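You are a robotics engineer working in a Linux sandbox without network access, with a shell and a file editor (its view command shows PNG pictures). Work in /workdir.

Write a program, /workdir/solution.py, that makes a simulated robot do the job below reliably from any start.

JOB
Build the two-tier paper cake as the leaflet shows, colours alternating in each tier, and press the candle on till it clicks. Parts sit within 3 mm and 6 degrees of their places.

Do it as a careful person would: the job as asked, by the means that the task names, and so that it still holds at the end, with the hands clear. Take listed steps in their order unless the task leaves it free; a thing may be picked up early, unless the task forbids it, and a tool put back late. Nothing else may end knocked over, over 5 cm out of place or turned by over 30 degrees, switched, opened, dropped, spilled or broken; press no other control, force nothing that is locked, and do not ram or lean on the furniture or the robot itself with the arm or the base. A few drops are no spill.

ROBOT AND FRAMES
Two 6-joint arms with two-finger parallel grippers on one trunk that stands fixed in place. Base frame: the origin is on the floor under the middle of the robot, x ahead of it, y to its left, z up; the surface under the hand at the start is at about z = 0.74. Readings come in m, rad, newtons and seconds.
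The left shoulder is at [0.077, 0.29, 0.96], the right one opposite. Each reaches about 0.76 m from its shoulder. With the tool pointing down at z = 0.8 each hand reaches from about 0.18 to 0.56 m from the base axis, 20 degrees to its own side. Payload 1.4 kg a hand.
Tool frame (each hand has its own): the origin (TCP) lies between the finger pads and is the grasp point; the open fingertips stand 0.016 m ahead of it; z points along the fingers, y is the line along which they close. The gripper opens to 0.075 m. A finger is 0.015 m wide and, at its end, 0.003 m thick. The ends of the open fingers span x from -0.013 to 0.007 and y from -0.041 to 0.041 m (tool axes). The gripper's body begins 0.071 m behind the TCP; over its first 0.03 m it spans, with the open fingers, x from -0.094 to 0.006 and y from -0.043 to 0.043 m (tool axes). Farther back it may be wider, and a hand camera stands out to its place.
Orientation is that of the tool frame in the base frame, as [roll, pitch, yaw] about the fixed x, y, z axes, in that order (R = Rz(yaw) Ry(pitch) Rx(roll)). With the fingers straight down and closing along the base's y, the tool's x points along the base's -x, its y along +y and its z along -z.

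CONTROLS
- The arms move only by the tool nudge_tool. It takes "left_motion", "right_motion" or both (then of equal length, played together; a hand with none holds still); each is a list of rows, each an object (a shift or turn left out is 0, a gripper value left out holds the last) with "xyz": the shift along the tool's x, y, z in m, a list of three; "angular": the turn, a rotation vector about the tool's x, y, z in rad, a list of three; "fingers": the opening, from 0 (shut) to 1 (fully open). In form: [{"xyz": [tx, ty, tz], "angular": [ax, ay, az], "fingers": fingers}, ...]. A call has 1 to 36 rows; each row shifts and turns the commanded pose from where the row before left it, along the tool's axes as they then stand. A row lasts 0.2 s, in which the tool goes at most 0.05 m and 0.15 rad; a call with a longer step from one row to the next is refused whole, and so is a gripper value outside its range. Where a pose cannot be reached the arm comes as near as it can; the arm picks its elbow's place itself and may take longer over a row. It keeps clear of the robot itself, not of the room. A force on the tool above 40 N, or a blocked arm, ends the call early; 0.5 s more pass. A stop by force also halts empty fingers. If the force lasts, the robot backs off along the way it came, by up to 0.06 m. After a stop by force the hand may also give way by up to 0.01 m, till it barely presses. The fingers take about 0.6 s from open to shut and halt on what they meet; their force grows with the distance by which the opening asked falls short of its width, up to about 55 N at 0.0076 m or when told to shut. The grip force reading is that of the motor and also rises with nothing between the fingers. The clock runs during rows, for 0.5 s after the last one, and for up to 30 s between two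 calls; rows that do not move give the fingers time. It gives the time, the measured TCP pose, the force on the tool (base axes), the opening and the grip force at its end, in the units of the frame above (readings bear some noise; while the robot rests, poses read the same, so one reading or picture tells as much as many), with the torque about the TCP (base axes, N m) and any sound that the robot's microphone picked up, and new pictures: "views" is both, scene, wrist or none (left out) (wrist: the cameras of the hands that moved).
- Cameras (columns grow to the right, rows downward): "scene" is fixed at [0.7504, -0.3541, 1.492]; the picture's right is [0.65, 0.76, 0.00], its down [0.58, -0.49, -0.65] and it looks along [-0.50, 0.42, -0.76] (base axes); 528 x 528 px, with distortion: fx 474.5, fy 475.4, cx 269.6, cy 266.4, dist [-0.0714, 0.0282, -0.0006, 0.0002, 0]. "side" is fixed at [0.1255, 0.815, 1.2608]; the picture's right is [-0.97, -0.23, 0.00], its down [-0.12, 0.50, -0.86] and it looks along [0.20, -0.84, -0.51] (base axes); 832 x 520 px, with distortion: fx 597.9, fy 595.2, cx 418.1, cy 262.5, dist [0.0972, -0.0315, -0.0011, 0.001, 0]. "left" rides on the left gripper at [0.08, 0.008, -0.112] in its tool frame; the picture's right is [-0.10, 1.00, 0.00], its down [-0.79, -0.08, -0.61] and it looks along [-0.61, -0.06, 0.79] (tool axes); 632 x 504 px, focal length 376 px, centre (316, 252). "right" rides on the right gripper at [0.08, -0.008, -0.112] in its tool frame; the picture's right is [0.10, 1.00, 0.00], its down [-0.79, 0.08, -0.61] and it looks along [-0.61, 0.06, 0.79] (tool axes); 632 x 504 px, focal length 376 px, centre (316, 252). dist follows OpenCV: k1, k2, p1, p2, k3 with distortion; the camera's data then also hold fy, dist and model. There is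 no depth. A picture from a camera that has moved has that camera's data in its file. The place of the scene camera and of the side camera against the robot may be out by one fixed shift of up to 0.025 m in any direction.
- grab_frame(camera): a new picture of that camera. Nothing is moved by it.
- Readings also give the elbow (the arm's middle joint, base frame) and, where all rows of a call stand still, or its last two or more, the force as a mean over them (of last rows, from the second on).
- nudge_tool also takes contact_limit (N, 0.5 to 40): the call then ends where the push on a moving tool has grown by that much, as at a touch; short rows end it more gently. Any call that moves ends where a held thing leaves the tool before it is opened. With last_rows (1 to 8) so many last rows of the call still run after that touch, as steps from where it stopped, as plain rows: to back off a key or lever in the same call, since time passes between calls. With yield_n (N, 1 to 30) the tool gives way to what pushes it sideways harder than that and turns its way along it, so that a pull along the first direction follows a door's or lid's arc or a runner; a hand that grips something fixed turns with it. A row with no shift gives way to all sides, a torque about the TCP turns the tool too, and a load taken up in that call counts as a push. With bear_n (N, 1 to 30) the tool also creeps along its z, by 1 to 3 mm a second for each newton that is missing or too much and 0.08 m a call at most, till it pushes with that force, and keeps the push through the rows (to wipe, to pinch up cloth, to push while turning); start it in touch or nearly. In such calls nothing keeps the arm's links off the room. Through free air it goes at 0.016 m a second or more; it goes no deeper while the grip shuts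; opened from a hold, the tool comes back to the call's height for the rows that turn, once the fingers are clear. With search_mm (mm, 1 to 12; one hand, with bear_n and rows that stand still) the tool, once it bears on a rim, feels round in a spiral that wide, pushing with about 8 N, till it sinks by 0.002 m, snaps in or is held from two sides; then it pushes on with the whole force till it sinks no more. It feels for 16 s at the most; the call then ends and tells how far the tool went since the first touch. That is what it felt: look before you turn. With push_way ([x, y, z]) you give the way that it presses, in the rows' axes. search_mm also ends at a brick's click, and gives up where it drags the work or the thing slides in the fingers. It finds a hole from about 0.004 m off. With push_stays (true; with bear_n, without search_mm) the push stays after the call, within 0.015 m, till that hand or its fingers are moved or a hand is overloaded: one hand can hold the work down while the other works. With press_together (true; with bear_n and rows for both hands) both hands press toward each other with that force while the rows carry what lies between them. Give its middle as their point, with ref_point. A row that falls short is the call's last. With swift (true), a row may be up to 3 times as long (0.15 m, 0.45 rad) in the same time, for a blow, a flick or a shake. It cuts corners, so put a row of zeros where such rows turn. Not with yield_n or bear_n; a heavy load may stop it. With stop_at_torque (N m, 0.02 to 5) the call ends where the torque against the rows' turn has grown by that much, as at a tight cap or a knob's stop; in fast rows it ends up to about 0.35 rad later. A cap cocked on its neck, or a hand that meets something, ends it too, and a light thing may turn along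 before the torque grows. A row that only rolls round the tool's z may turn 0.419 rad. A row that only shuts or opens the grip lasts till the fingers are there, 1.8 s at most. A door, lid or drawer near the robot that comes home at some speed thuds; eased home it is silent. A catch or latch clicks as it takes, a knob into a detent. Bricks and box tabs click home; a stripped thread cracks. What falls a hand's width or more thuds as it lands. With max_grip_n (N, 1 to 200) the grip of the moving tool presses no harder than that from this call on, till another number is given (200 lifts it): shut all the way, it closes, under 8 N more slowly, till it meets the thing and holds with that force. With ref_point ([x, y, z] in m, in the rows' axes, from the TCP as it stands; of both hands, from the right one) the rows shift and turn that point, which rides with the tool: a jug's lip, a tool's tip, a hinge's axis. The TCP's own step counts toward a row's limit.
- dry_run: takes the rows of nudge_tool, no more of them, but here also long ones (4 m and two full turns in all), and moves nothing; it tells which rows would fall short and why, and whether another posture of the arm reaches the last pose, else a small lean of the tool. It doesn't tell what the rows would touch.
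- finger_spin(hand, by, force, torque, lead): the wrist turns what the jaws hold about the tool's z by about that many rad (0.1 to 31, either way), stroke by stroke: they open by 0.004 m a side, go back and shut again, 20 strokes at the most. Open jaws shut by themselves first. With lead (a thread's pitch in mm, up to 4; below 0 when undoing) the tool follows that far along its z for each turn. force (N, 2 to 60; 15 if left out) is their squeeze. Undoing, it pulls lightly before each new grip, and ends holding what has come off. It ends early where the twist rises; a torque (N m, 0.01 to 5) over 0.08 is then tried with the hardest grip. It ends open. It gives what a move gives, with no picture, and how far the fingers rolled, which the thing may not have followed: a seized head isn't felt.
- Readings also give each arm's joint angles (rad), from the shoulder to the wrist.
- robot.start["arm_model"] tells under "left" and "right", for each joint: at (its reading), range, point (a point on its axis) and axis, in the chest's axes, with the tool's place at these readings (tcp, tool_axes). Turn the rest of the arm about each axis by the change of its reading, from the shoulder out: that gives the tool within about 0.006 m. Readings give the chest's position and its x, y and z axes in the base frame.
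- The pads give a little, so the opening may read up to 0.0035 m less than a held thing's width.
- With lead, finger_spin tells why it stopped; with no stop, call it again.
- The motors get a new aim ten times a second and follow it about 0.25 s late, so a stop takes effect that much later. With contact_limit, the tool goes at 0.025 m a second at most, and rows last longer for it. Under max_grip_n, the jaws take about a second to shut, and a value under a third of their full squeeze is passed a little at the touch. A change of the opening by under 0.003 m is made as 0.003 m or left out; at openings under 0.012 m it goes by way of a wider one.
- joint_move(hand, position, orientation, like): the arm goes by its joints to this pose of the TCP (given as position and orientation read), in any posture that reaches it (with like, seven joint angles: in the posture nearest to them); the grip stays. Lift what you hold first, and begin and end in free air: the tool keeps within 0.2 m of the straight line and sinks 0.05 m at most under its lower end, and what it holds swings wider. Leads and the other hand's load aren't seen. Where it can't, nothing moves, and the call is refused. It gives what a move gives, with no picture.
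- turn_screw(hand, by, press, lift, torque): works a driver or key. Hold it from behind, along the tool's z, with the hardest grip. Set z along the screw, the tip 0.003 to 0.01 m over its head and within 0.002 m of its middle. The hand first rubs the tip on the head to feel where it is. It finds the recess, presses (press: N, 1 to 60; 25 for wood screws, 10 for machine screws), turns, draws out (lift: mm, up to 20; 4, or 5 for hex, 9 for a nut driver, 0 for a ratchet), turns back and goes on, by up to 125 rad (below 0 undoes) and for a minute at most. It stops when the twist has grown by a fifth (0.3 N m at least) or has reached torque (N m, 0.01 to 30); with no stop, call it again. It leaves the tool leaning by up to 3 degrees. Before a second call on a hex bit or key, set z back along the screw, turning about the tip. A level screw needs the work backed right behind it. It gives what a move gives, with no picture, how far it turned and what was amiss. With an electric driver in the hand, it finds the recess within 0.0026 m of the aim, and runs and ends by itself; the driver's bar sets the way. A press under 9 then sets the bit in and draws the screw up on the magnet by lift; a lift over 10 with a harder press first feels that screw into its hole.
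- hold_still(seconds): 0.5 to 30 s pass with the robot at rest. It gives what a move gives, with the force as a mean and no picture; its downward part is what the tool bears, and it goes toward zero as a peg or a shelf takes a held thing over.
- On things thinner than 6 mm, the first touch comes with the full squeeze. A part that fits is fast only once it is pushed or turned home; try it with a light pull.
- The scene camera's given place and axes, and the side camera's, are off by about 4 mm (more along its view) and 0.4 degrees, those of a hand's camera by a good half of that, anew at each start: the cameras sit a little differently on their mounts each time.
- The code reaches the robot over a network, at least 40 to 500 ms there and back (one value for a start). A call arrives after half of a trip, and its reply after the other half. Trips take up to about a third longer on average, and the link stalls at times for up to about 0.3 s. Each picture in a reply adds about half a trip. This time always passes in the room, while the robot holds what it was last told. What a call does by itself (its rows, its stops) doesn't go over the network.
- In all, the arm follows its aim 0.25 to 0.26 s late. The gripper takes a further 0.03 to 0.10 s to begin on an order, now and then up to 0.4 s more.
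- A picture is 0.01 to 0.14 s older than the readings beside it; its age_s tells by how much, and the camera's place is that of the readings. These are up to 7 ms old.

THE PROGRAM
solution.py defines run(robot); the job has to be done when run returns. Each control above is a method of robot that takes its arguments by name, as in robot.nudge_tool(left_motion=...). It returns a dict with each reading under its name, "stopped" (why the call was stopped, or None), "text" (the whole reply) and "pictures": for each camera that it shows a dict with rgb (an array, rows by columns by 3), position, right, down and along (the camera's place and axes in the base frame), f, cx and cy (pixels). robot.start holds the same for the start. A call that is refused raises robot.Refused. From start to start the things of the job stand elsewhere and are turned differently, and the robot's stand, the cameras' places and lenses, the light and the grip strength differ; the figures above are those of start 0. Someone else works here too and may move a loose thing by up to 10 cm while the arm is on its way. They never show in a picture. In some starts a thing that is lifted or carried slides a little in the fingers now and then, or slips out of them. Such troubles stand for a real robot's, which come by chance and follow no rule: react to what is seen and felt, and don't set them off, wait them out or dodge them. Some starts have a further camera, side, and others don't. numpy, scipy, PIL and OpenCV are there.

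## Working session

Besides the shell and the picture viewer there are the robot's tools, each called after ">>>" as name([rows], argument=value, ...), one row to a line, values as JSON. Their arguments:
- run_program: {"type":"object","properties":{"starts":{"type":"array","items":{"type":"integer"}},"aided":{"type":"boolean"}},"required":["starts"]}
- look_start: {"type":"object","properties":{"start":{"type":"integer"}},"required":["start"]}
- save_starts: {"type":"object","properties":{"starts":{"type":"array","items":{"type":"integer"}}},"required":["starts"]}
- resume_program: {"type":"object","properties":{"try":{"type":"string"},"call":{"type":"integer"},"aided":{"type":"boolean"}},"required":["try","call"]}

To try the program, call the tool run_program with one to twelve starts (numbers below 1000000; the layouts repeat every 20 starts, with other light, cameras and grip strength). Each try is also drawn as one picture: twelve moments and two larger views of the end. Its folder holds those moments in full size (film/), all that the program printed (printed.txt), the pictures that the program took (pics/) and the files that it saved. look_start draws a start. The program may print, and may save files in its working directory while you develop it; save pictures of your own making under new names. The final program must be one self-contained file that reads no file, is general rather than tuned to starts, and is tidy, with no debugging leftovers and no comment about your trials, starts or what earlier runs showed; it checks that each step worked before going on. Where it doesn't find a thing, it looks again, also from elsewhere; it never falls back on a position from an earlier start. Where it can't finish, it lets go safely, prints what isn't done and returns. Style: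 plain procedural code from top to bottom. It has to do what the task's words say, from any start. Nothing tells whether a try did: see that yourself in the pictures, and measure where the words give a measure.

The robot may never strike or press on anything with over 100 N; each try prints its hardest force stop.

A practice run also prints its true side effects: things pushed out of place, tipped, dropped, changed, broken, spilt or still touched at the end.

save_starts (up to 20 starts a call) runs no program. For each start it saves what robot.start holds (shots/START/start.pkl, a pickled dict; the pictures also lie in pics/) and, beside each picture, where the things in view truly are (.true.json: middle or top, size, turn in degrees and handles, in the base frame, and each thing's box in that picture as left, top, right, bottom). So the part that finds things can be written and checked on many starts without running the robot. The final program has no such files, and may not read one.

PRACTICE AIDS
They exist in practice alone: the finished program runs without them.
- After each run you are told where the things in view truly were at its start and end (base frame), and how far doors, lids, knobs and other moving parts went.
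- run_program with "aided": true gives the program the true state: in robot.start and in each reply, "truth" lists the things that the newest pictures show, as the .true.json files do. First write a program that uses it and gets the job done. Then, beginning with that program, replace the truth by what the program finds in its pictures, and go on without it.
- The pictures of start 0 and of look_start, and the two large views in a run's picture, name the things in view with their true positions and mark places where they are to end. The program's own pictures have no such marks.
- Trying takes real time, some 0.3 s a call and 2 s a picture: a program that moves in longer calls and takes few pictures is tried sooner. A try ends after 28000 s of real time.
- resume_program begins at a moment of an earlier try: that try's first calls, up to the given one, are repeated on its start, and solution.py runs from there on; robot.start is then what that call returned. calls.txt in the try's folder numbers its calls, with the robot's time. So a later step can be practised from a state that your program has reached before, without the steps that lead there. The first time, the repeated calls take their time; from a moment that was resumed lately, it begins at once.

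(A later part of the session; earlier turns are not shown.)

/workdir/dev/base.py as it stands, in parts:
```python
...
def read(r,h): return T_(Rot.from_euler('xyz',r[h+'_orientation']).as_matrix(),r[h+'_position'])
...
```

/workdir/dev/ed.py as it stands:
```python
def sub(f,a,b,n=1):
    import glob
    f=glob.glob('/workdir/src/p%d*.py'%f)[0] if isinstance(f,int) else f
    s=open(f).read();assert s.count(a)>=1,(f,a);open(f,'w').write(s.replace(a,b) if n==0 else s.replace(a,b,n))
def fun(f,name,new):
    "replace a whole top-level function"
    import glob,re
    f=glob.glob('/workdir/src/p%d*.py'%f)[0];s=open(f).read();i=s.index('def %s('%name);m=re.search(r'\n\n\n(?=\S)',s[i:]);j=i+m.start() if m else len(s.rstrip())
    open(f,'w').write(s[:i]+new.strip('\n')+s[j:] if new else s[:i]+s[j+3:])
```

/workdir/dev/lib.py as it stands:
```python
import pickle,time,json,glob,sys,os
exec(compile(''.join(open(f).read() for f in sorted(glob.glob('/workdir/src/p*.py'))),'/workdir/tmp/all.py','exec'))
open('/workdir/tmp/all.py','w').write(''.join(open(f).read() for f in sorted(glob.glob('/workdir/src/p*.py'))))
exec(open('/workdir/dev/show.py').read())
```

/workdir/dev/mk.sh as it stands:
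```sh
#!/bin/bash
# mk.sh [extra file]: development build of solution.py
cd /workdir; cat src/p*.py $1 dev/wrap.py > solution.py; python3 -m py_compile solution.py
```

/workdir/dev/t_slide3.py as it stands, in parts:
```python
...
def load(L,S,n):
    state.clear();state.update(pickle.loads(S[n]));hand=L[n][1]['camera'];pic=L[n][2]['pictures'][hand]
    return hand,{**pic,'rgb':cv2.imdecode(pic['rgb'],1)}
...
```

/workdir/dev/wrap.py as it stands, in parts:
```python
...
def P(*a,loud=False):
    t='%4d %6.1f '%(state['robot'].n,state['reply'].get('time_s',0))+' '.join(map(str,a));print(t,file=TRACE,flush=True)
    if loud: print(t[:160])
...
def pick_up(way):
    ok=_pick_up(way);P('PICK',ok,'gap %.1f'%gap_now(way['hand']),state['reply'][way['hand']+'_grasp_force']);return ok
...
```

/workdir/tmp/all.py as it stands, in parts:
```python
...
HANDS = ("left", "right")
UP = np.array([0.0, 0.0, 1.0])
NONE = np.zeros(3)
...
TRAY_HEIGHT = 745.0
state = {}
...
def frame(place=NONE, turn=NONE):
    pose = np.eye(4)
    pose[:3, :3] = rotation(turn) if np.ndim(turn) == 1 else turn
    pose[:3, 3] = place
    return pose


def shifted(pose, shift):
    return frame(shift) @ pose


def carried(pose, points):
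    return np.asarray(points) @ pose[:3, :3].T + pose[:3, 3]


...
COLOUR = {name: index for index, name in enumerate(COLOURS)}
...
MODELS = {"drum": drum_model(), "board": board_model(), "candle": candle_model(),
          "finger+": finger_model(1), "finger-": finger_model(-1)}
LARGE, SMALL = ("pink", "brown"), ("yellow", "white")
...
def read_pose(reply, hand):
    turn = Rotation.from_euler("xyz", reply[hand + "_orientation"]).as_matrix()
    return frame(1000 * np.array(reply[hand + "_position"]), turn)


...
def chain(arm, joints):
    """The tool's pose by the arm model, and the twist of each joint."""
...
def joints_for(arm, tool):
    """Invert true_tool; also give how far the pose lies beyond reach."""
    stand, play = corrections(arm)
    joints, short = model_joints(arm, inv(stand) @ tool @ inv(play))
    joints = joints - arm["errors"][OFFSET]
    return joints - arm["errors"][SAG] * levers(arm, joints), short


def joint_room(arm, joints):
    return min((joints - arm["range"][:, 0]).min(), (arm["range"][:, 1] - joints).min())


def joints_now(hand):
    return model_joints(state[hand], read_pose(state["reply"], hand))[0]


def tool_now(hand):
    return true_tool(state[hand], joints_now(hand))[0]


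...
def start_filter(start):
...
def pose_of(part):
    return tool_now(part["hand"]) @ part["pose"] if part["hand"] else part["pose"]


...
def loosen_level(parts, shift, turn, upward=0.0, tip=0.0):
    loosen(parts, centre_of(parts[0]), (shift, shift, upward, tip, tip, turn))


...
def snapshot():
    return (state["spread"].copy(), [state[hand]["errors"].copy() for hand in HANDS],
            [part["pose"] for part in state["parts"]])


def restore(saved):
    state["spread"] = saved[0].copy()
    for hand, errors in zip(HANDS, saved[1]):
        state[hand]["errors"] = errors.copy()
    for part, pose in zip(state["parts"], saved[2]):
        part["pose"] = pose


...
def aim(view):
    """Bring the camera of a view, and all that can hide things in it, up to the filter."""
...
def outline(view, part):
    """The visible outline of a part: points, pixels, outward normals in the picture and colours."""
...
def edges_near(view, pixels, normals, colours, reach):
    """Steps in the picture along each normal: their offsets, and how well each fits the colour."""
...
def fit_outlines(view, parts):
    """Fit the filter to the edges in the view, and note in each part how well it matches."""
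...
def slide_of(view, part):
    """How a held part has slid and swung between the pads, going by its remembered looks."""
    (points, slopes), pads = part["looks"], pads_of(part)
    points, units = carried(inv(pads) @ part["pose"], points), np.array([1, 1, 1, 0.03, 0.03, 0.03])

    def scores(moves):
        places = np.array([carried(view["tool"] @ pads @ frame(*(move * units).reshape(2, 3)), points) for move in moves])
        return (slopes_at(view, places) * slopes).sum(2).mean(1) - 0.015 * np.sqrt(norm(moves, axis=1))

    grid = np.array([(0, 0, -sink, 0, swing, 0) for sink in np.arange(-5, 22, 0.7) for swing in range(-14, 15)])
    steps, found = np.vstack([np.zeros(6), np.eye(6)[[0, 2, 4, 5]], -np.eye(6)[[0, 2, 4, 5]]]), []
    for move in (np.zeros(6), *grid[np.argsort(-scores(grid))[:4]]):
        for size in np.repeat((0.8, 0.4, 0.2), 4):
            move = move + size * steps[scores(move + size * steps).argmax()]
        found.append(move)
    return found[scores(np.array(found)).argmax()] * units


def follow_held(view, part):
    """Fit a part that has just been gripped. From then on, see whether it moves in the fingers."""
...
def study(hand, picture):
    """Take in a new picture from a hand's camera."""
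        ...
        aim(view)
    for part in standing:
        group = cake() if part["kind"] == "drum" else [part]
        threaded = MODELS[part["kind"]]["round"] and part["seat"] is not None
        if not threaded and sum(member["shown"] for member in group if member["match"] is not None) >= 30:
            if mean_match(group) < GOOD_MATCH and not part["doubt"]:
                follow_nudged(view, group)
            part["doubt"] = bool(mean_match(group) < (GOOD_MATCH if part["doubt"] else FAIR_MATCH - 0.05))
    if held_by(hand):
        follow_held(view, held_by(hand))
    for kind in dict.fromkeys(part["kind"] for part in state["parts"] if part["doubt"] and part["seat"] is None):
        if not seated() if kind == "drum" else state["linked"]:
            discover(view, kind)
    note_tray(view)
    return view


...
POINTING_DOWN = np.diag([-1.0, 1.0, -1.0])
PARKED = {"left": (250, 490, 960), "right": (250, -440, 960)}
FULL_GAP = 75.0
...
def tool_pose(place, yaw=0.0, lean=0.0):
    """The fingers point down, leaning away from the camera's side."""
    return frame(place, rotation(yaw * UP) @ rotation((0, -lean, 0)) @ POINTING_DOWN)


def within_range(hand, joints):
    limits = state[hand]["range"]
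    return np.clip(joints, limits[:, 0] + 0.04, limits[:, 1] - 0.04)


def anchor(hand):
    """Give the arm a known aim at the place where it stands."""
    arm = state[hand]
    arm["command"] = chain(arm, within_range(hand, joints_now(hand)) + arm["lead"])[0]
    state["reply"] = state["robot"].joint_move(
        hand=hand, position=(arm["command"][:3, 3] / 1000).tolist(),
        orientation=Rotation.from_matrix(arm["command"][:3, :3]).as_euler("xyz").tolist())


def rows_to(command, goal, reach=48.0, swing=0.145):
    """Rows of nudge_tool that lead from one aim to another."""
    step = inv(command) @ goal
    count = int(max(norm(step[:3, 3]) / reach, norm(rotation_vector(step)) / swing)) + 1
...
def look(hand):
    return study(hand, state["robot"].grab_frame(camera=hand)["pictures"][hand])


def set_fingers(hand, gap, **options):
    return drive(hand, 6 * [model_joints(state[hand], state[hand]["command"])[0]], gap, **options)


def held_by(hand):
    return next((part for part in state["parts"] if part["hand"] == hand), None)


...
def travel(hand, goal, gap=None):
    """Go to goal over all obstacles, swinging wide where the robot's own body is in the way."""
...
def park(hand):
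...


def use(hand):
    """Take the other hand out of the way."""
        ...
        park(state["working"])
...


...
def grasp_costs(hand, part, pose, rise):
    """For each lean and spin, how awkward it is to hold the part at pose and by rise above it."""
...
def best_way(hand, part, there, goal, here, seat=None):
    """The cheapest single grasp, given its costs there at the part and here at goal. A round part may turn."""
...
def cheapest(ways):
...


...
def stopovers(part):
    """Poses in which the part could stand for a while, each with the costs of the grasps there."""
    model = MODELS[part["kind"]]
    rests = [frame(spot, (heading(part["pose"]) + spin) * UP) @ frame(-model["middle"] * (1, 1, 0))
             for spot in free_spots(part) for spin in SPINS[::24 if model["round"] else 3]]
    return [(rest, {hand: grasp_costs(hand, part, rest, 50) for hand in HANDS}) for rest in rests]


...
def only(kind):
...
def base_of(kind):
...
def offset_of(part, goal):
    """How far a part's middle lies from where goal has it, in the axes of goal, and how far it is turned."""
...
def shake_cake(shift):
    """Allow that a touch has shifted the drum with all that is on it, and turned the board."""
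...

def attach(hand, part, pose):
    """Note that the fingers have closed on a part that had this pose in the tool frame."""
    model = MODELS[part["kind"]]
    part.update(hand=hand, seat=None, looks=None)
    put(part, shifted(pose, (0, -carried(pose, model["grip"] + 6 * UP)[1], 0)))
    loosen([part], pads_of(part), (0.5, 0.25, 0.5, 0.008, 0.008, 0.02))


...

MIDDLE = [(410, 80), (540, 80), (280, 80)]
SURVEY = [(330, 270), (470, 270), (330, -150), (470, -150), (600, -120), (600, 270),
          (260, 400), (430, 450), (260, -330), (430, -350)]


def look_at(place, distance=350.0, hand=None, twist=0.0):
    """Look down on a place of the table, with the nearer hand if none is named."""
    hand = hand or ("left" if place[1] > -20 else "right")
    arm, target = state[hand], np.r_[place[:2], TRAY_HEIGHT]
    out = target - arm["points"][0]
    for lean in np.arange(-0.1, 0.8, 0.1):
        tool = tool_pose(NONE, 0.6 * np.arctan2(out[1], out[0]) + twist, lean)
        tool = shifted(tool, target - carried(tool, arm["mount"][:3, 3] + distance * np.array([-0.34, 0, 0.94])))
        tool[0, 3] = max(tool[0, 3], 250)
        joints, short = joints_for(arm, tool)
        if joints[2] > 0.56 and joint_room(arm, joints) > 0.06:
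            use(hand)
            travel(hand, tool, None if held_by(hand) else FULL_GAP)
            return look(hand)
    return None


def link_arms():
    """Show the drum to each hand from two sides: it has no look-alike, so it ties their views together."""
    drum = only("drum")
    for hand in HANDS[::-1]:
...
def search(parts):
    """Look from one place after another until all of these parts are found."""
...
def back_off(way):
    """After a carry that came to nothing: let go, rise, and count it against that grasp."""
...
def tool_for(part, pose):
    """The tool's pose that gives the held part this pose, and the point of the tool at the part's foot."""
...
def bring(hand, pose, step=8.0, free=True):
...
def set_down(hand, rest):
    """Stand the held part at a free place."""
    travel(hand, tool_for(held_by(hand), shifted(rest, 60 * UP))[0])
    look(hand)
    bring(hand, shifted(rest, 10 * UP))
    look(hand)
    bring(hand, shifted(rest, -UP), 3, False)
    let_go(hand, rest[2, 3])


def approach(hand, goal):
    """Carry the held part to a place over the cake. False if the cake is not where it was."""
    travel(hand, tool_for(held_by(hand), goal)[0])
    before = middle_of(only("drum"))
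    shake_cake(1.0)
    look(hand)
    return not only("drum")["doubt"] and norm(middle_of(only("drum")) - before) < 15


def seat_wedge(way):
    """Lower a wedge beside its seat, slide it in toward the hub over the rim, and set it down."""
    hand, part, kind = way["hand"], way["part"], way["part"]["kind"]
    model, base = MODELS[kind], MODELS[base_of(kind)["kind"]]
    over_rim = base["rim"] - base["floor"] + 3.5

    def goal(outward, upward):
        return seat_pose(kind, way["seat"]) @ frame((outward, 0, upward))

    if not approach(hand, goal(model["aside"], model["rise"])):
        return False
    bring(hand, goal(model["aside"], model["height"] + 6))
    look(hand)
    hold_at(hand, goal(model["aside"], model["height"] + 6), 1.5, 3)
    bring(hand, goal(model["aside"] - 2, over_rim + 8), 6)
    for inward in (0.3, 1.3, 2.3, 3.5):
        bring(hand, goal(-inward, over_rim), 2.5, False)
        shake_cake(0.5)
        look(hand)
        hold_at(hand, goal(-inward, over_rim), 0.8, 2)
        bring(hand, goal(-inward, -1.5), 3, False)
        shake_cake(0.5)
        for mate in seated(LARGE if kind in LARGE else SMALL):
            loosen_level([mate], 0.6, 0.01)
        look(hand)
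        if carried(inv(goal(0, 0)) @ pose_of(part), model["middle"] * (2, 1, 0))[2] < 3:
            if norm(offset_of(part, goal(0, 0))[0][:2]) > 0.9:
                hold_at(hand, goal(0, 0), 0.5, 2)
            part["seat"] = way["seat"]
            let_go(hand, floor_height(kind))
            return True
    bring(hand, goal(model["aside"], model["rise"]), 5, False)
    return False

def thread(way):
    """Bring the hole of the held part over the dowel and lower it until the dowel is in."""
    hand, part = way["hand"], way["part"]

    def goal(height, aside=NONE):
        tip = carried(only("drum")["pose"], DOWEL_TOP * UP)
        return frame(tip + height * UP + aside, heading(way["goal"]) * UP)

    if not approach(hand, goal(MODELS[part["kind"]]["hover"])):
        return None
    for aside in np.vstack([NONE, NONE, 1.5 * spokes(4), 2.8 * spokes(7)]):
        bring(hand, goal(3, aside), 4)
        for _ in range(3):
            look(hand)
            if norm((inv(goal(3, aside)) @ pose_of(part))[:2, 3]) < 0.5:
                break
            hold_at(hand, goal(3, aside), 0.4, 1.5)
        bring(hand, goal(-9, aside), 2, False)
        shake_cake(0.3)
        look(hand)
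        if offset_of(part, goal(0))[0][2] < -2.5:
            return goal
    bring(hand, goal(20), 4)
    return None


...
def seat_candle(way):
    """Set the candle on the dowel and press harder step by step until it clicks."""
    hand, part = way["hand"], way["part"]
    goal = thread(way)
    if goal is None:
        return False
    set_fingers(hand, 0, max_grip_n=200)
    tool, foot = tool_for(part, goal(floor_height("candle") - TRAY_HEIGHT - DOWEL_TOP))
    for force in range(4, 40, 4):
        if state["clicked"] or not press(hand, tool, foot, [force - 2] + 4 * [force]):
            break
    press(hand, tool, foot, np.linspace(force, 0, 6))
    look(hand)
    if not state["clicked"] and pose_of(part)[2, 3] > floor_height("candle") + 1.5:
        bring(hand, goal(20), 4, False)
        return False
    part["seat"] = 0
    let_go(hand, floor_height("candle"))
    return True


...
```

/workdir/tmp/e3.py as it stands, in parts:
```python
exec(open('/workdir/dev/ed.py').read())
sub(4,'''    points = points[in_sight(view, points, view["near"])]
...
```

```bash
cd /workdir; cp -r src tmp/src_v3; cat > tmp/e1.py <<'E'
exec(open('/workdir/dev/ed.py').read())
sub(4,'''    if held_by(hand):
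        follow_held(view, held_by(hand))
''','')
sub(4,'''    grid = np.array([(0, 0, -sink, 0, swing, 0) for sink in np.arange(-5, 22, 0.7) for swing in range(-14, 15)])
''','''    model = MODELS[part["kind"]]
    sinks = np.arange(-5, min(model["bulk"][:, 2].max() - model["grip"][2] - 2, 22), 0.7)
    grid = np.array([(0, 0, -sink, 0, swing, 0) for sink in sinks for swing in range(-14, 15)])
''')
sub(5,'''def set_fingers(''','''def look_holding(hand):
    follow_held(look(hand), held_by(hand))


def set_fingers(''')
sub(5,'"left": (250, 490, 960), "right": (250, -440, 960)','"left": (250, 440, 960), "right": (250, -360, 960)')
sub(7,'''    attach(hand, part, pose)
    look(hand)''','''    attach(hand, part, pose)
    look_holding(hand)''')
sub(7,'''shifted(rest, 60 * UP))[0])
    look(hand)
    bring(hand, shifted(rest, 10 * UP))
    look(hand)''','''shifted(rest, 60 * UP))[0])
    look_holding(hand)
    bring(hand, shifted(rest, 10 * UP))
    look(hand)''')
sub(7,'''    shake_cake(1.0)
    look(hand)
    return not''','''    shake_cake(1.0)
    look_holding(hand)
    return not''')
sub(7,'''model["height"] + 6))
    look(hand)''','''model["height"] + 6))
    look_holding(hand)''')
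sub(7,'''        for _ in range(3):
            look(hand)''','''        for _ in range(3):
            look_holding(hand)''')
sub(7,'''        shake_cake(0.3)
        look(hand)''','''        shake_cake(0.3)
        look_holding(hand)''')
sub(7,'''        shake_cake(1.0)
        look(hand)
        if pose_of''','''        shake_cake(1.0)
        look_holding(hand)
        if pose_of''')
sub(7,'''np.linspace(force, 0, 6))
    look(hand)''','''np.linspace(force, 0, 6))
    look_holding(hand)''')
sub(7,'''MIDDLE = [(410, 80), (540, 80), (280, 80)]
SURVEY = [(330, 270), (470, 270), (330, -150), (470, -150), (600, -120), (600, 270),
          (260, 400), (430, 450), (260, -330), (430, -350)]''','''MIDDLE = [(410, 80), (540, 80), (260, 80)]
SURVEY = [(330, 270), (470, 270), (330, -150), (470, -150), (220, -120), (220, 300), (600, -120), (600, 270),
          (280, 450), (450, 450), (280, -310), (450, -310)]''')
fun(7,'look_at','''
def look_at(place, distance=350.0, hand=None, twist=0.0):
    """Look down on a place of the table, with the nearer hand if none is named."""
    hand = hand or ("left" if place[1] > -20 else "right")
    arm, target, stands = state[hand], np.r_[place[:2], TRAY_HEIGHT], []
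    out = target - arm["points"][0]
    for lean in np.arange(-0.5, 0.8, 0.1):
        tool = tool_pose(NONE, 0.6 * np.arctan2(out[1], out[0]) + twist, lean)
        tool = shifted(tool, target - carried(tool, arm["mount"][:3, 3] + distance * np.array([-0.34, 0, 0.94])))
        too_near = max(250 - tool[0, 3], 0)
        tool[0, 3] += too_near
        joints = joints_for(arm, tool)[0]
        if joints[2] > 0.56 and joint_room(arm, joints) > 0.06:
            stands.append((abs(lean + 0.1) + too_near / 100, tool))
    if not stands:
        return None
    use(hand)
    travel(hand, min(stands, key=lambda stand: stand[0])[1], None if held_by(hand) else FULL_GAP)
    return look(hand)
''')
E
python3 tmp/e1.py; cat > dev/t_rim.py <<'E'
# on-rim hypothesis against level, in the look after each release
exec(open('/workdir/dev/lib.py').read())
import re
def trial(view,part,up):
    model,base=MODELS[part['kind']],MODELS[base_of(part['kind'])['kind']]
    saved=snapshot();m=part['match']
    pivot=part['pose']@frame((12,0,0))
    lift=frame((up,0,0),(0,-up*(base['rim']-base['floor'])/(2*model['middle'][0]-24),0))
    part['pose']=pivot@lift@inv(pivot)@part['pose'];loosen_level([part],1,.02);aim(view);fit_outlines(view,[part]);r=part['match'] or 0,part['shown']
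    restore(saved);part['match']=m;aim(view);return r
for d in sum((sorted(glob.glob('/workdir/runs/%s*'%a)) for a in sys.argv[1:]),[]):
    L=pickle.load(open(d+'/log.pkl','rb'));S=pickle.load(open(d+'/states.pkl','rb'));done=set();out=[]
    for n in sorted(k for k in S if isinstance(k,int) and k>0):
        st=pickle.loads(S[n]);new=[i for i,p in enumerate(st['parts']) if p['seat'] is not None and p['kind'] in LARGE+SMALL and i not in done]
        if not new: continue
        done|=set(new);state.clear();state.update(st);hand=L[n][1]['camera'];pic=L[n][2]['pictures'][hand];pic={**pic,'rgb':cv2.imdecode(pic['rgb'],1)}
        v=study(hand,pic);p=state['parts'][new[0]]
        a,b=trial(v,p,0),trial(v,p,1);out.append('%d:%.0f/%.0f'%(new[0],100*a[0],100*b[0])+('!%d'%n if b[0]>a[0]-.05 else ''))
    print(d[-3:],' '.join(out),flush=True)
E
OMP_NUM_THREADS=1 python3 dev/t_rim.py 018
```

```text
100 1:77/64 2:78/67 4:83/74 3:72/44 7:75/61 5:71/54 6:66/46 8:67/67!296 10:78/71 11:57/70!386 12:78/71 15:82/75 13:78/60 14:64/74!520
104 1:74/64 2:79/68 3:80/35 4:79/73 5:70/34 7:68/60 6:74/52 8:73/73!302 10:77/69 11:65/52 12:76/81!450 14:79/75!489 13:81/42 15:84/80!541
105 1:76/64 4:81/43 3:83/66 2:79/53 7:74/34 8:75/60 5:69/35 6:65/51 11:62/63!343 10:71/46 12:64/28 15:75/58 14:78/37 13:77/55
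106 3:77/45 2:76/61 4:78/62 1:77/70 8:69/26 5:71/32 7:74/54 6:54/46 11:79/22 12:74/37 10:83/79!386 14:80/57 15:74/51 13:70/67!481
107 3:80/45 1:81/65 2:71/62 4:80/66 5:66/36 6:70/41 7:75/52 8:71/57 12:79/55 10:61/68!332 11:65/25 15:69/61 14:80/36 13:79/61
109 1:77/67 2:80/44 3:81/52 4:76/58 8:62/32 5:70/47 6:71/44 7:68/44 11:73/67 12:73/58 10:71/42 13:73/44 14:79/59 15:79/64
111 
115 4:81/47 3:80/62 1:72/68!110 2:78/57 8:74/43 5:58/33 7:61/42 6:74/52 10:80/42 12:60/65!343 11:71/34 15:69/59 13:77/53 14:72/37
117 4:80/46 3:83/63 1:66/63!128 2:79/61 5:64/31 8:69/63 6:70/43 7:67/41 10:70/57 11:80/27 12:80/72 14:76/47 13:78/59 15:58/55!479
118 1:76/49 4:81/45 3:80/58 2:77/58 6:63/38 7:66/56 5:64/52 8:63/49 10:56/60!363 12:73/68!390 11:66/49 15:69/43 14:76/37 13:78/57
```

```bash
cd /workdir; python3 - <<'E'
import re,glob
for d in sorted(glob.glob('runs/01[78]*')):
    tr=open(d+'/trace.txt').read();out=[]
    for blk in re.split(r'(?=\n *\d+ +\S+ PLAN)',tr)[1:]:
        m=re.search(r'(\d+) +\S+ PLAN (\w+) (\w+)#(\d+) seat (\w+)',blk)
        if not m or m[3] in('board','candle') or m[5]=='None' or 'PICK True' not in blk: continue
        n=blk.split('PICK True')[1].count('glide')
        out.append(m[3][0]+str((n-3)/2).rstrip('.0')+('@'+m[1] if n>5 else ''))
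    print(d[5:],' '.join(out))
E
python3 dev/z.py 018_start100:386:11 018_start107:332:10 018_start115:343:12 018_start100:520:14
```

```text
017_start0 p1 p1 p1 p1 b1 b1 b1 b1 y1 y1 y1
017_start12 p1 p1 p1 p1 b1 b1 b1 b1 y1 y1 y1 w1 w1 w1
017_start13 p1 p1 p1 p1 b1 b1 b3@202 b1 y1 y1 y1 w1 w1 w1
017_start14 p1 p1 p1 p1 b1 b1 b1 b1 y1 y1 y1 w1 w1 w1
017_start16 p1 p1 p1 p1 b1 b1 b1 b1 y1 y1 y1 w1 w1 w1
017_start8 p1 p1 p1 p1 b1 b1 b1 b1 y1 y1 y1 w1 w1 w1
018_start100 p1 p1 p1 p1 b1 b1 b1 b1 y1 y1 y1 w1 w1 w1
018_start104 p1 p1 p1 p1 b1 b1 b1 b1 y1 y1 y1 w1 w1 w1
018_start105 p1 p1 p1 p1 b1 b1 b1 b1 y1 y1 y1 w1 w1 w1
018_start106 p1 p1 p2@92 p1 b1 b1 b1 b1 y1 y1 y1 w1 w1 w1
018_start107 p1 p1 p1 p1 b1 b1 b1 b1 y1 y1 y1 w1 w1 w1
018_start109 p1 p1 p1 p1 b1 b1 b1 b1 y1 y1 y1 w1 w1 w1
018_start111 
018_start115 p1 p1 p1 p1 b1 b1 b1 b1 y1 y1 y1 w1 w1 w1
018_start117 p1 p1 p1 p1 b1 b1 b1 b1 y1 y1 y1 w1 w1 w1
018_start118 p1 p1 p1 p1 b1 b1 b1 b1 y1 y1 y1 w1 w1 w1
```

View /workdir/tmp/m.png

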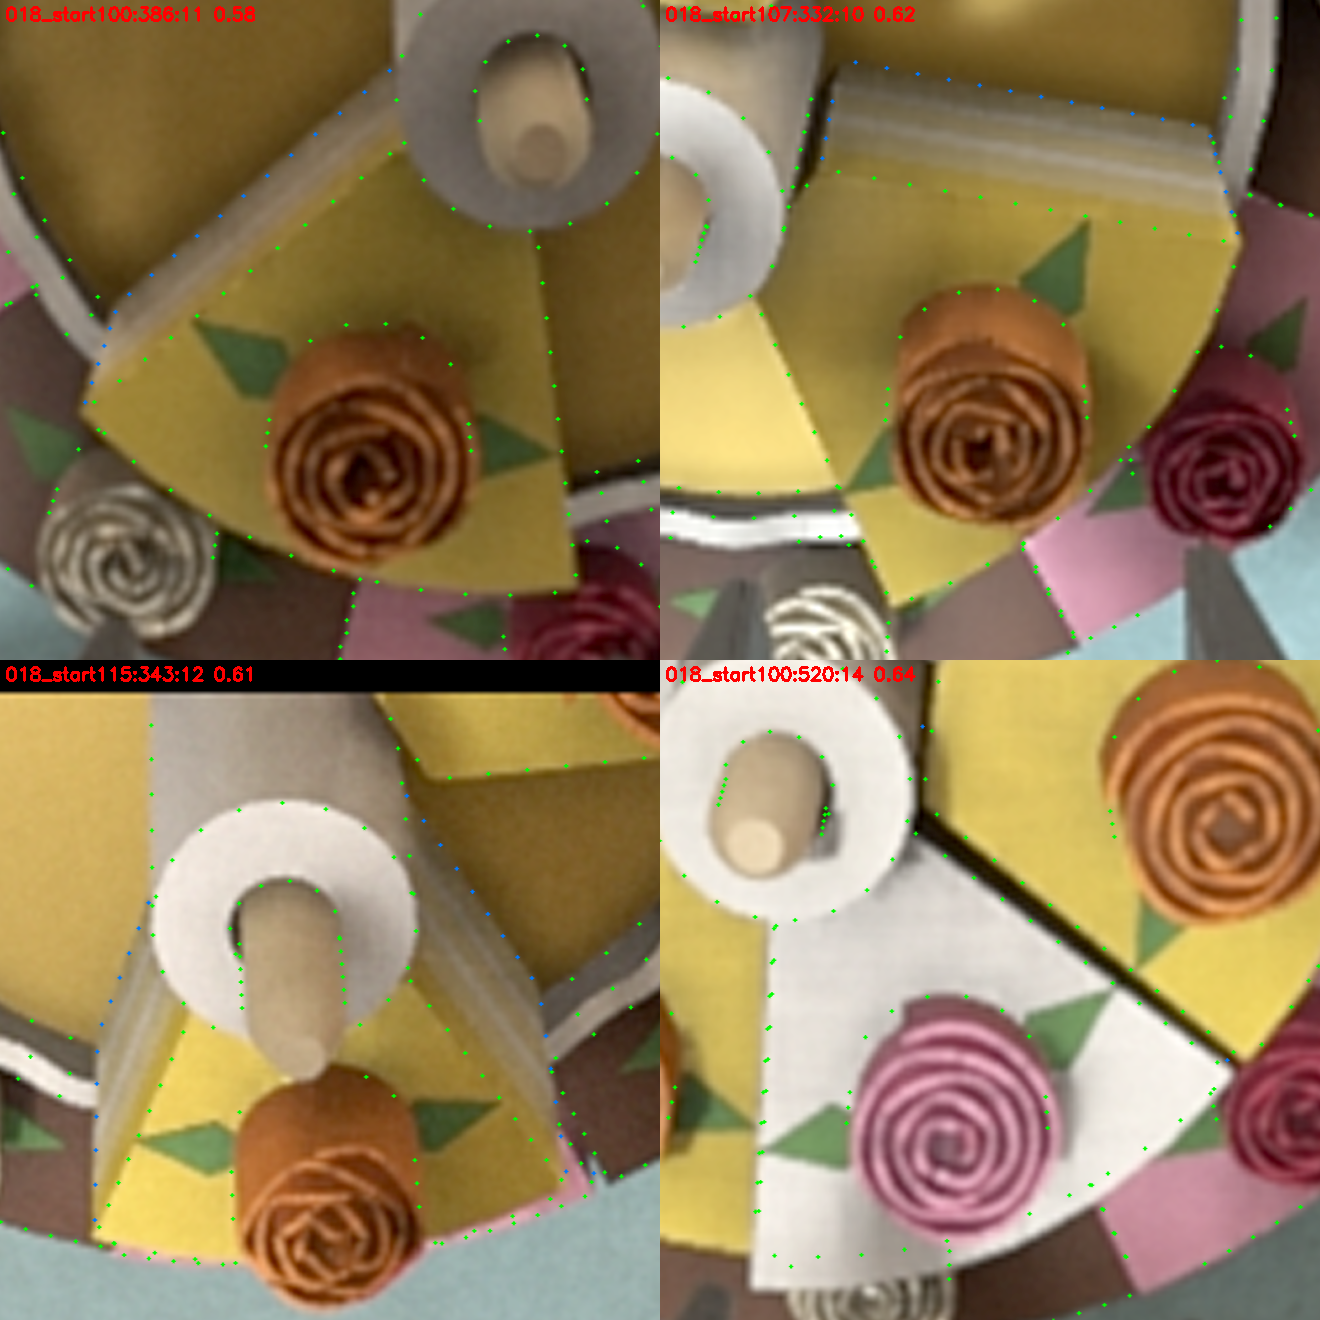

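```bash
cd /workdir; python3 - <<'E'
s=open('dev/t_rim.py').read()
s=s.replace("r=part['match'] or 0,part['shown']","r=crown(view,part),0")
s=s.replace("def trial(","""def crown(view,part):
    points,pixels,normals,colours=outline(view,part);loc=carried(inv(part['pose']),points);model=MODELS[part['kind']]
    keep=(colours>0)&((colours==COLOUR[part['kind']+' rose'])|(norm(loc[:,:2],axis=1)>2*model['middle'][0]-12.6))
    if keep.sum()<6: return 0
    o,st=edges_near(view,pixels[keep],normals[keep],colours[keep],3);t=(st*np.exp(-.5*o**2)).sum(1);return (t/(t+.15)).mean()
def trial(""")
open('dev/t_rim.py','w').write(s)
E
OMP_NUM_THREADS=1 python3 dev/t_rim.py 018
```

```text
100 1:66/52 2:69/59 4:81/77!142 3:56/30 7:65/60 5:74/54 6:55/32 8:70/63 10:74/60 11:64/63!386 12:73/60 15:79/78!456 13:74/49 14:47/63!520
104 1:64/53 2:72/60 3:76/31 4:72/70!164 5:78/35 7:65/53 6:63/41 8:77/75!302 10:71/58 11:75/72!416 12:71/82!450 14:78/83!489 13:78/36 15:85/85!541
105 1:71/61 4:76/36 3:81/56 2:72/62 7:77/38 8:66/48 5:63/22 6:65/43 11:68/54 10:62/59!364 12:63/31 15:76/51 14:74/27 13:72/48
106 3:68/26 2:68/58 4:73/58 1:65/59 8:66/36 5:75/34 7:68/57 6:55/31 11:73/36 12:64/45 10:83/82!386 14:74/45 15:66/39 13:70/70!481
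107 3:74/33 1:76/58 2:69/59 4:74/66 5:77/37 6:67/30 7:71/45 8:58/50 12:77/60 10:67/56 11:64/32 15:66/73!389 14:77/25 13:73/51
109 1:66/58 2:80/38 3:76/52 4:62/31 8:74/37 5:72/37 6:71/27 7:59/38 11:64/55 12:65/42 10:60/51 13:74/44 14:76/44 15:74/49
111 
115 4:77/35 3:76/64 1:67/61 2:73/32 8:76/36 5:73/40 7:62/36 6:71/41 10:74/51 12:69/61 11:62/33 15:68/74!397 13:72/40 14:69/28
117 4:74/37 3:79/61 1:64/55 2:74/58 5:71/38 8:64/42 6:60/29 7:62/32 10:64/60!327 11:75/39 12:77/74!384 14:70/37 13:73/43 15:65/69!479
118 1:68/34 4:77/32 3:75/60 2:69/39 6:75/37 7:61/51 5:61/41 8:70/39 10:62/47 12:82/81!390 11:57/36 15:66/51 14:75/29 13:70/46
```

```bash
cd /workdir; for r in runs/0*; do [ -f $r/trace.txt ] && grep -H -B2 "left the tool" $r/trace.txt | cut -c6-230; done | head -40; grep -il "slid\|slip" runs/*/*.txt | head -20
```

```text
009_start4/trace.txt- 105  214.6 glide z823 [ 0.4  0.1  1.2 -0.  -0.1 -0.1] F [-0.2, -0.7, -1.3] gap 19.1
009_start4/trace.txt- 105  214.6 PICK True gap 19.1 12.4
009_start4/trace.txt: 106  214.6 !! nudge_tool stopped in row 6 (left hand): the held thing left the tool; the commanded pose is now the measured one ['stopped in row 6 (left hand): the held thing left the tool; the commanded
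014_start4/trace.txt- 142  285.4 glide z824 [-1.8 -1.1 -2.3 -0.1  0.7 -0.1] F [1.7, 0.0, -0.5] gap 19.1
014_start4/trace.txt- 142  285.4 PICK True gap 19.1 13.4
014_start4/trace.txt: 143  285.4 !! nudge_tool stopped in row 6 (left hand): the held thing left the tool; the commanded pose is now the measured one ['stopped in row 6 (left hand): the held thing left the tool; the commanded

014_start4/trace.txt- 156  310.1 glide z822 [-0.1  0.7  0.2 -0.  -0.4  0.1] F [-0.9, 0.4, -0.5] gap 19.3
014_start4/trace.txt- 156  310.1 PICK True gap 19.3 6.8
014_start4/trace.txt: 157  310.1 !! nudge_tool stopped in row 7 (left hand): the held thing left the tool; the commanded pose is now the measured one ['stopped in row 7 (left hand): the held thing left the tool; the commanded
015_start0/trace.txt-  56  129.1 glide z823 [-0.  -0.1  1.3 -0.  -0.1 -0. ] F [-0.8, -0.3, 0.1] gap 18.9
015_start0/trace.txt-  56  129.1 PICK True gap 18.9 11.8
015_start0/trace.txt:  57  129.1 !! nudge_tool stopped in row 8 (left hand): the held thing left the tool; the commanded pose is now the measured one ['stopped in row 8 (left hand): the held thing left the tool; the commanded

015_start0/trace.txt- 190  368.3 glide z824 [-1.7 -0.2 -1.5  0.1  0.4  0.1] F [0.1, -0.2, -0.7] gap 18.7
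015_start0/trace.txt- 190  368.3 PICK True gap 18.7 9.8
015_start0/trace.txt: 191  368.3 !! nudge_tool stopped in row 8 (left hand): the held thing left the tool; the commanded pose is now the measured one ['stopped in row 8 (left hand): the held thing left the tool; the commanded
017_start0/trace.txt- 102  177.0 look left 0:0.83 4:0.77 6:0.83 8:0.80 14:0.06? 
017_start0/trace.txt- 103  178.9 settle True 1 [ 0.2 -0.5 -1.  -0.2 -0.5  0.5]
017_start0/trace.txt: 105  181.7 !! nudge_tool stopped in row 7 (left hand): the held thing left the tool; the commanded pose is now the measured one ['stopped in row 7 (left hand): the held thing left the tool; the commanded
runs/014_start4/printed.txt
runs/015_start0/printed.txt
runs/017_start0/printed.txt
runs/019_start105/printed.txt
runs/019_start105/trace.txt
```

```bash
cd /workdir; cat > tmp/e2.py <<'E'
exec(open('/workdir/dev/ed.py').read())
fun(5,'anchor','''
def anchor(hand):
    """Give the arm a known aim at the place where it stands."""
    arm, robot = state[hand], state["robot"]
    arm["command"] = chain(arm, within_range(hand, joints_now(hand)) + arm["lead"])[0]
    try:
        state["reply"] = robot.joint_move(
            hand=hand, position=(arm["command"][:3, 3] / 1000).tolist(),
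            orientation=Rotation.from_matrix(arm["command"][:3, :3]).as_euler("xyz").tolist())
    except robot.Refused:
        arm["command"] = read_pose(state["reply"], hand)
''')
sub(7,'for inward in (0.3, 1.3, 2.3, 3.5):','for inward, slack in ((0.8, 2.2), (1.6, 2.2), (2.4, 3), (3.5, 3)):')
sub(7,'''        if carried(inv(goal(0, 0)) @ pose_of(part), model["middle"] * (2, 1, 0))[2] < 3:''','''        if outer_rise(part, goal(0, 0)) < slack:''')
sub(7,'''def seat_wedge(way):''','''def outer_rise(part, goal):
    """How far the outer end of a wedge is above where goal has it."""
    return carried(inv(goal) @ pose_of(part), MODELS[part["kind"]]["middle"] * (2, 1, 0))[2]


def seat_wedge(way):''')
E
python3 tmp/e2.py; cat >> dev/wrap.py <<'E'
_outer_rise=outer_rise
def outer_rise(part,goal):
    r=_outer_rise(part,goal);P('RISE %s %.1f'%(part['kind'],r),offset_of(part,goal)[0].round(1));return r
E
cat > dev/x4.py <<'E'


def run(robot):
    state.update(robot=robot, working=None, linked=False, clicked=False)
    start_filter(robot.start)
    for hand in HANDS:
        study(hand, robot.start["pictures"][hand])
    for hand in HANDS:
        anchor(hand)
    for hand in HANDS:
        park(hand)
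    link_arms(); search(state["parts"])
    for k in range(24):
        part = only("candle") if k%2==0 else only("board")
        if part["doubt"] and not search([part]): continue
        there = {hand: grasp_costs(hand, part, part["pose"], 50) for hand in HANDS}
        rest = frame(np.r_[part["pose"][:2,3], TRAY_HEIGHT])
        way = cheapest(best_way(hand, part, there[hand], rest, there[hand]) for hand in HANDS)
        hand = way["hand"]; use(hand)
        P("CARRY", k, part["kind"])
        try:
            if not pick_up(way):
                back_off(way); continue
            travel(hand, tool_for(part, shifted(rest, (-30, 130, 130)))[0])
            look_holding(hand)
            set_down(hand, way["goal"] @ frame((0,0,8 if part["kind"]=="board" else 0)))
        except RuntimeError as trouble:
            P("SLIP", part["kind"], tool_now(hand)[:3,3], loud=True)
            back_off(way)
            look_at(way["source"][:3,3], 260)
E
bash dev/mk.sh dev/x4.py; sed -n 1,3p runs/018_start104/printed.txt
```

```text
done
calls 580 cpu 117
```

>>> run_program(starts=[0,4], aided=true)

```text
start 0: the program ran to its end; ended at 927 s after 548 calls; force stops 0; side effects: none; picture: runs/020_start0/film.png
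truly, at the start (base frame, m): gold cake drum middle [0.27, 0.071, 0.804], turned 4.0 degrees; large pink cake wedge middle [0.211, 0.233, 0.772], turned 1.0 degrees; large brown cake wedge middle [0.213, 0.313, 0.772], turned -179.0 degrees; large pink cake wedge middle [0.307, 0.315, 0.772], turned 1.0 degrees; large brown cake wedge middle [0.208, 0.393, 0.772], turned 1.0 degrees; large pink cake wedge middle [0.309, 0.395, 0.772], turned -179.0 degrees; large brown cake wedge middle [0.312, 0.235, 0.772], turned -179.0 degrees; large pink cake wedge middle [0.407, 0.237, 0.772], turned 1.0 degrees; large brown cake wedge middle [0.409, 0.318, 0.772], turned -179.0 degrees; small tier board middle [0.389, -0.231, 0.778], turned -89.0 degrees; small yellow cake wedge middle [0.215, -0.107, 0.768], turned 10.0 degrees; small white cake wedge middle [0.217, -0.186, 0.768], turned -6.0 degrees; small yellow cake wedge middle [0.285, -0.105, 0.768], turned -10.0 degrees; small white cake wedge middle [0.219, -0.267, 0.768], turned 7.0 degrees; small yellow cake wedge middle [0.289, -0.266, 0.768], turned 13.0 degrees; small white cake wedge middle [0.287, -0.185, 0.768], turned -3.0 degrees
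truly, at the end (base frame, m): gold cake drum middle [0.27, 0.071, 0.804], turned 4.0 degrees; large pink cake wedge middle [0.211, 0.233, 0.772], turned 1.0 degrees; large brown cake wedge middle [0.213, 0.313, 0.772], turned -179.0 degrees; large pink cake wedge middle [0.307, 0.315, 0.772], turned 1.0 degrees; large brown cake wedge middle [0.208, 0.393, 0.772], turned 1.0 degrees; large pink cake wedge middle [0.309, 0.395, 0.772], turned -179.0 degrees; large brown cake wedge middle [0.312, 0.235, 0.772], turned -179.0 degrees; large pink cake wedge middle [0.407, 0.237, 0.772], turned 1.0 degrees; large brown cake wedge middle [0.409, 0.318, 0.772], turned -179.0 degrees; small tier board middle [0.373, -0.233, 0.778], turned -96.0 degrees; small yellow cake wedge middle [0.215, -0.107, 0.768], turned 10.0 degrees; small white cake wedge middle [0.217, -0.186, 0.768], turned -6.0 degrees; small yellow cake wedge middle [0.285, -0.105, 0.768], turned -10.0 degrees; small white cake wedge middle [0.219, -0.267, 0.768], turned 7.0 degrees; small yellow cake wedge middle [0.289, -0.266, 0.768], turned 13.0 degrees; small white cake wedge middle [0.287, -0.185, 0.768], turned -3.0 degrees
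calls 548 cpu 88

start 4: the program ran to its end; ended at 1021 s after 567 calls; force stops 0; side effects: none; picture: runs/020_start4/film.png
truly, at the start (base frame, m): gold cake drum middle [0.338, 0.089, 0.804], turned -94.0 degrees; large pink cake wedge middle [0.23, 0.264, 0.772], turned -4.0 degrees; large brown cake wedge middle [0.238, 0.344, 0.772], turned 176.0 degrees; large pink cake wedge middle [0.333, 0.338, 0.772], turned -4.0 degrees; large brown cake wedge middle [0.24, 0.424, 0.772], turned -4.0 degrees; large pink cake wedge middle [0.341, 0.418, 0.772], turned 176.0 degrees; large brown cake wedge middle [0.331, 0.258, 0.772], turned 176.0 degrees; large pink cake wedge middle [0.425, 0.252, 0.772], turned -4.0 degrees; large brown cake wedge middle [0.434, 0.331, 0.772], turned 176.0 degrees; small tier board middle [0.387, -0.228, 0.778], turned -74.0 degrees; small yellow cake wedge middle [0.205, -0.075, 0.768], turned 5.0 degrees; small white cake wedge middle [0.199, -0.154, 0.768], turned -11.0 degrees; small yellow cake wedge middle [0.275, -0.079, 0.768], turned -15.0 degrees; small white cake wedge middle [0.194, -0.235, 0.768], turned 2.0 degrees; small yellow cake wedge middle [0.264, -0.239, 0.768], turned 8.0 degrees; small white cake wedge middle [0.269, -0.159, 0.768], turned -8.0 degrees
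truly, at the end (base frame, m): gold cake drum middle [0.338, 0.089, 0.804], turned -94.0 degrees; large pink cake wedge middle [0.23, 0.264, 0.772], turned -4.0 degrees; large brown cake wedge middle [0.238, 0.344, 0.772], turned 176.0 degrees; large pink cake wedge middle [0.333, 0.338, 0.772], turned -4.0 degrees; large brown cake wedge middle [0.24, 0.424, 0.772], turned -4.0 degrees; large pink cake wedge middle [0.341, 0.418, 0.772], turned 176.0 degrees; large brown cake wedge middle [0.331, 0.258, 0.772], turned 176.0 degrees; large pink cake wedge middle [0.425, 0.252, 0.772], turned -4.0 degrees; large brown cake wedge middle [0.434, 0.331, 0.772], turned 176.0 degrees; small tier board middle [0.376, -0.212, 0.778], turned -68.0 degrees; small yellow cake wedge middle [0.205, -0.075, 0.768], turned 5.0 degrees; small white cake wedge middle [0.199, -0.154, 0.768], turned -11.0 degrees; small yellow cake wedge middle [0.275, -0.079, 0.768], turned -15.0 degrees; small white cake wedge middle [0.194, -0.235, 0.768], turned 2.0 degrees; small yellow cake wedge middle [0.264, -0.239, 0.768], turned 8.0 degrees; small white cake wedge middle [0.269, -0.159, 0.768], turned -8.0 degrees
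calls 567 cpu 90
```

```bash
cd /workdir; for s in 0 4; do echo == $s; grep -E "CARRY|held|SLIP|PICK F|!!" runs/020_start$s/trace.txt | sed -E 's/look.*held/held/' | awk '/CARRY/{printf "\n%s %s %s:",$1,$4,$5;next} /held/{s=$0; sub(/.*held/,"",s); gsub(/ +/," ",s); split(s,a,"]"); printf "%s]",a[1];next} {printf " <%s>",substr($0,12,60)}' | cut -c1-150; done
```

```text
== 0

62 0 candle: [ 0.4 0. 23.9] [ 0.6 0. 23.9] [ 0.6 0. 23.9] [ 0.6 0. 23.9]
81 1 board: [ 1. 0.1 47.8] [ 1.1 0.1 47.8] [ 1.1 0.1 47.8] [ 1.1 0.1 47.8]
100 2 candle: [-0.1 0. 22.3] [-0. 0.1 22.2] [-0. 0.1 22.2] [-0. 0.1 22.2]
119 3 board: [ 0.2 -0.2 47.3] [-0.5 -0.1 47. ] [-0.5 -0.1 47. ] [-0.5 -0.1 47. ]
139 4 candle: [ 0.5 -0. 22.4] [ 0.6 0. 22.3] [ 0.6 0. 22.3] [ 0.6 0. 22.3]
158 5 board: [-0.1 -0.2 47.5] [-0. -0.3 47.4] [-0.5 -0.3 47.3] [-0.5 -0.3 47.3]
177 6 candle: [-0.5 -0. 22.3] [-0.5 -0. 22.2] [-0.5 -0. 23.9] [-0.5 -0. 23.9]
196 7 board: [-0.1 -0. 47.4] [-0. 0. 47.5] [-0. 0. 47.5] [-0. 0. 47.5]
215 8 candle: [-0.3 -0. 22.3] [-0.7 -0. 22.2] [-0.7 -0. 22.2] [-0.7 -0. 22.2]
235 9 board: [-0.3 -0.3 48.1] [-0.5 -0.1 48.1] [-0.5 -0.1 48.1] [-0.5 -0.1 48.1]
255 10 candle: [-0.3 -0. 21.8] [-0.7 -0. 21.5] [-0.7 -0. 21.5] [-0.7 -0. 21.5]
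278 11 board: [-0.4 -0.1 47.5] [-0.5 -0.1 47.5] [-0.5 -0.1 47.5] [-0.5 -0.1 47.5]
297 12 candle: [ 0.3 -0. 22.7] [ 0.3 0. 22.7] [ 0.3 0. 22.7] [ 0.3 0. 22.7]
318 13 board: [ 1.1 -0.4 48.2] [ 1.4 -0.3 48.3] [ 1.4 -0.3 48.3] [ 1.4 -0.3 48.3]
342 14 candle: [ 0.5 -0.1 22.1] [ 0.5 -0.1 21.9] [ 0.5 -0.1 21.9] [ 0.5 -0.1 21.9]
361 15 board: [ 0.6 -0.4 47.3] [ 0.8 -0.4 47.3] [ 0.8 -0.4 47.3] [ 0.8 -0.4 47.3]
381 16 candle: [ 0.8 0. 22.4] [ 0.5 0. 22.1] [ 0.5 0. 22.1] [ 0.5 0. 22.1]
404 17 board: [ 0.2 -0.1 47.2] [ 0.1 -0.2 47.2] [ 0.1 -0.2 47.2] [ 0.1 -0.2 47.2]
425 18 candle: [ 0.5 -0. 24.1] [ 0.5 -0. 24.1] [ 0.5 -0. 24.1] [ 0.5 -0. 24.1]
450 19 board: [-1. -0.2 46.6] [-1. -0.1 46.7] [-1. -0.1 46.7] [-1. -0.1 46.7]
469 20 candle: [-0.2 -0.1 21.6] [-0.2 -0.1 21.5] [-0.2 -0.1 21.5] [-0.2 -0.1 21.5]
488 21 board: [ 0.2 0. 47.2] [ 0.2 0. 47.3] [ 0.2 0. 47.3] [ 0.2 0. 47.3]
507 22 candle: [ 0.8 -0. 22.4] [ 1. -0. 22.4] [ 1. -0. 22.4] [ 1. -0. 22.4]
528 23 board: [ 0.6 -0.2 47.4] [ 0.3 -0.2 47.1] [ 0.3 -0.2 47.1] [ 0.3 -0.2 47.1]
== 4

61 0 candle: [ 0. -0. 22.5] [ 0. -0. 22.4] [ 0. -0. 22.4] [ 0. -0. 22.4]
81 1 board: [ 0.2 -0.1 48. ] [-0.5 0. 47.8] [-0.5 0. 47.8] [-0.5 0. 47.8]
101 2 candle: [ 1. -0. 23.] [ 1.4 -0. 23.3] [ 1.4 -0. 23.3] [ 1.4 -0. 23.3]
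120 3 board: [ 0.6 0.1 48.9] [ 0.4 0.2 48.7] [ 0.4 0.2 48.7] [ 0.4 0.2 48.7]
141 4 candle: [ 0.4 0. 23.4] [ 0.4 0.1 23.4] [ 0.4 0.1 23.4] [ 0.9 0. 22.9]
162 5 board: [ 0.7 0.1 48.4] [ 0.5 0.1 48.5] [ 0.5 0.1 48.5] [ 0.5 0.1 48.5]
181 6 candle: [ 0. 0.1 21.7] [ 0. 0.1 21.6] [ 0. 0.1 21.6] [ 0. 0.1 21.6]
204 7 board: [ 0.9 0.1 48. ] [ 0.9 0.1 48.1] [ 0.9 0.1 48.1] [ 0.9 0.1 48.1]
223 8 candle: [ 0.3 -0. 22.8] [ 0.4 -0.1 22.8] [ 0.4 -0.1 22.8] [ 0.4 -0.1 22.8]
242 9 board: [ 0.9 -0.1 47.4] [ 0.9 0.1 47.4] [ 0.9 0.1 47.4] [ 0.9 0.1 47.4]
261 10 candle: [ 0. -0. 22.5] [ 0.2 0. 22.5] [ 0.2 0. 22.5] [ 0.2 0. 22.5]
280 11 board: [-0.3 -0.1 47.4] [-0.2 0.1 47.4] [-0.2 0.1 47.4] [-0.2 0.1 47.4]
299 12 candle: [ 0.1 0. 21.9] [ 0.1 0. 21.8] [ 0.1 0. 21.8] [ 0.1 0. 21.8]
319 13 board: [ 0.4 -0.2 48.2] [ 0. 0.1 48. ] [ 0. 0.1 48. ] [ 0. 0.1 48. ]
339 14 candle: [ 0.1 -0. 23.5] [ 0.3 0. 23.5] [ 0.3 0. 23.5] [ 0.3 0. 23.5]
358 15 board: [-0. 0. 48.6] [-0.1 0. 48.3] [-0.1 0. 48.3] [-0.1 0. 48.3]
379 16 candle: [ 0.8 -0. 23.3] [ 0.9 -0. 23.2] [ 1.6 -0. 24. ] [ 1.6 -0. 24. ]
398 17 board: [ 2.1 0. 48.8] [ 1.8 -0.1 48.8] [ 1.8 -0.1 48.8] [ 1.8 -0.1 48.8]
424 18 candle: [ 0.1 0.1 23.6] [ 0.3 0.2 23.7] [ 0.3 0.2 23.7] [ 0.3 0.2 23.7]
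446 19 board: [ 0.7 0. 48.8] [ 0.7 0.2 48.6] [ 0.7 0.2 48.6] [ 0.7 0.2 48.6]
468 20 candle: [ 0.5 0.1 23.5] [ 0.6 0.1 23.6] [ 1.1 0.1 24.2] [ 1.1 0.1 24.2]
494 21 board: [-0.1 0.5 48.4] [-0.2 0.4 48.1] [-0.2 0.4 48.1] [-0.2 0.4 48.1]
520 22 candle: [ 0.1 0. 23.6] [ 0.3 0. 23.6] [ 0.3 0. 23.6] [ 0.3 0. 23.6]
541 23 board: [ 0.4 0.5 48.9] [ 0.2 0.4 48.4] [ 0.2 0.4 48.4] [ 0.2 0.4 48.4]
```

```bash
cd /workdir; python3 - <<'E'
s=open('dev/x4.py').read()
s=s.replace('''part = only("candle") if k%2==0 else only("board")''','''part = state["parts"][[7,8,3,12,13,10][k%6] if 0 else (1+k%8 if k%3 else 10+k//3%6)]; state["grip"]=10''')
s=s.replace('''rest = frame(np.r_[part["pose"][:2,3], TRAY_HEIGHT])''','''rest = part["pose"].copy()''')
s=s.replace("range(24)","range(30)").replace('''shifted(rest, (-30, 130, 130))''','''shifted(rest, (40, -100*np.sign(rest[1,3]), 110))''')
open('dev/x5.py','w').write(s)
E
bash dev/mk.sh dev/x5.py
```

```text
(no output)
```

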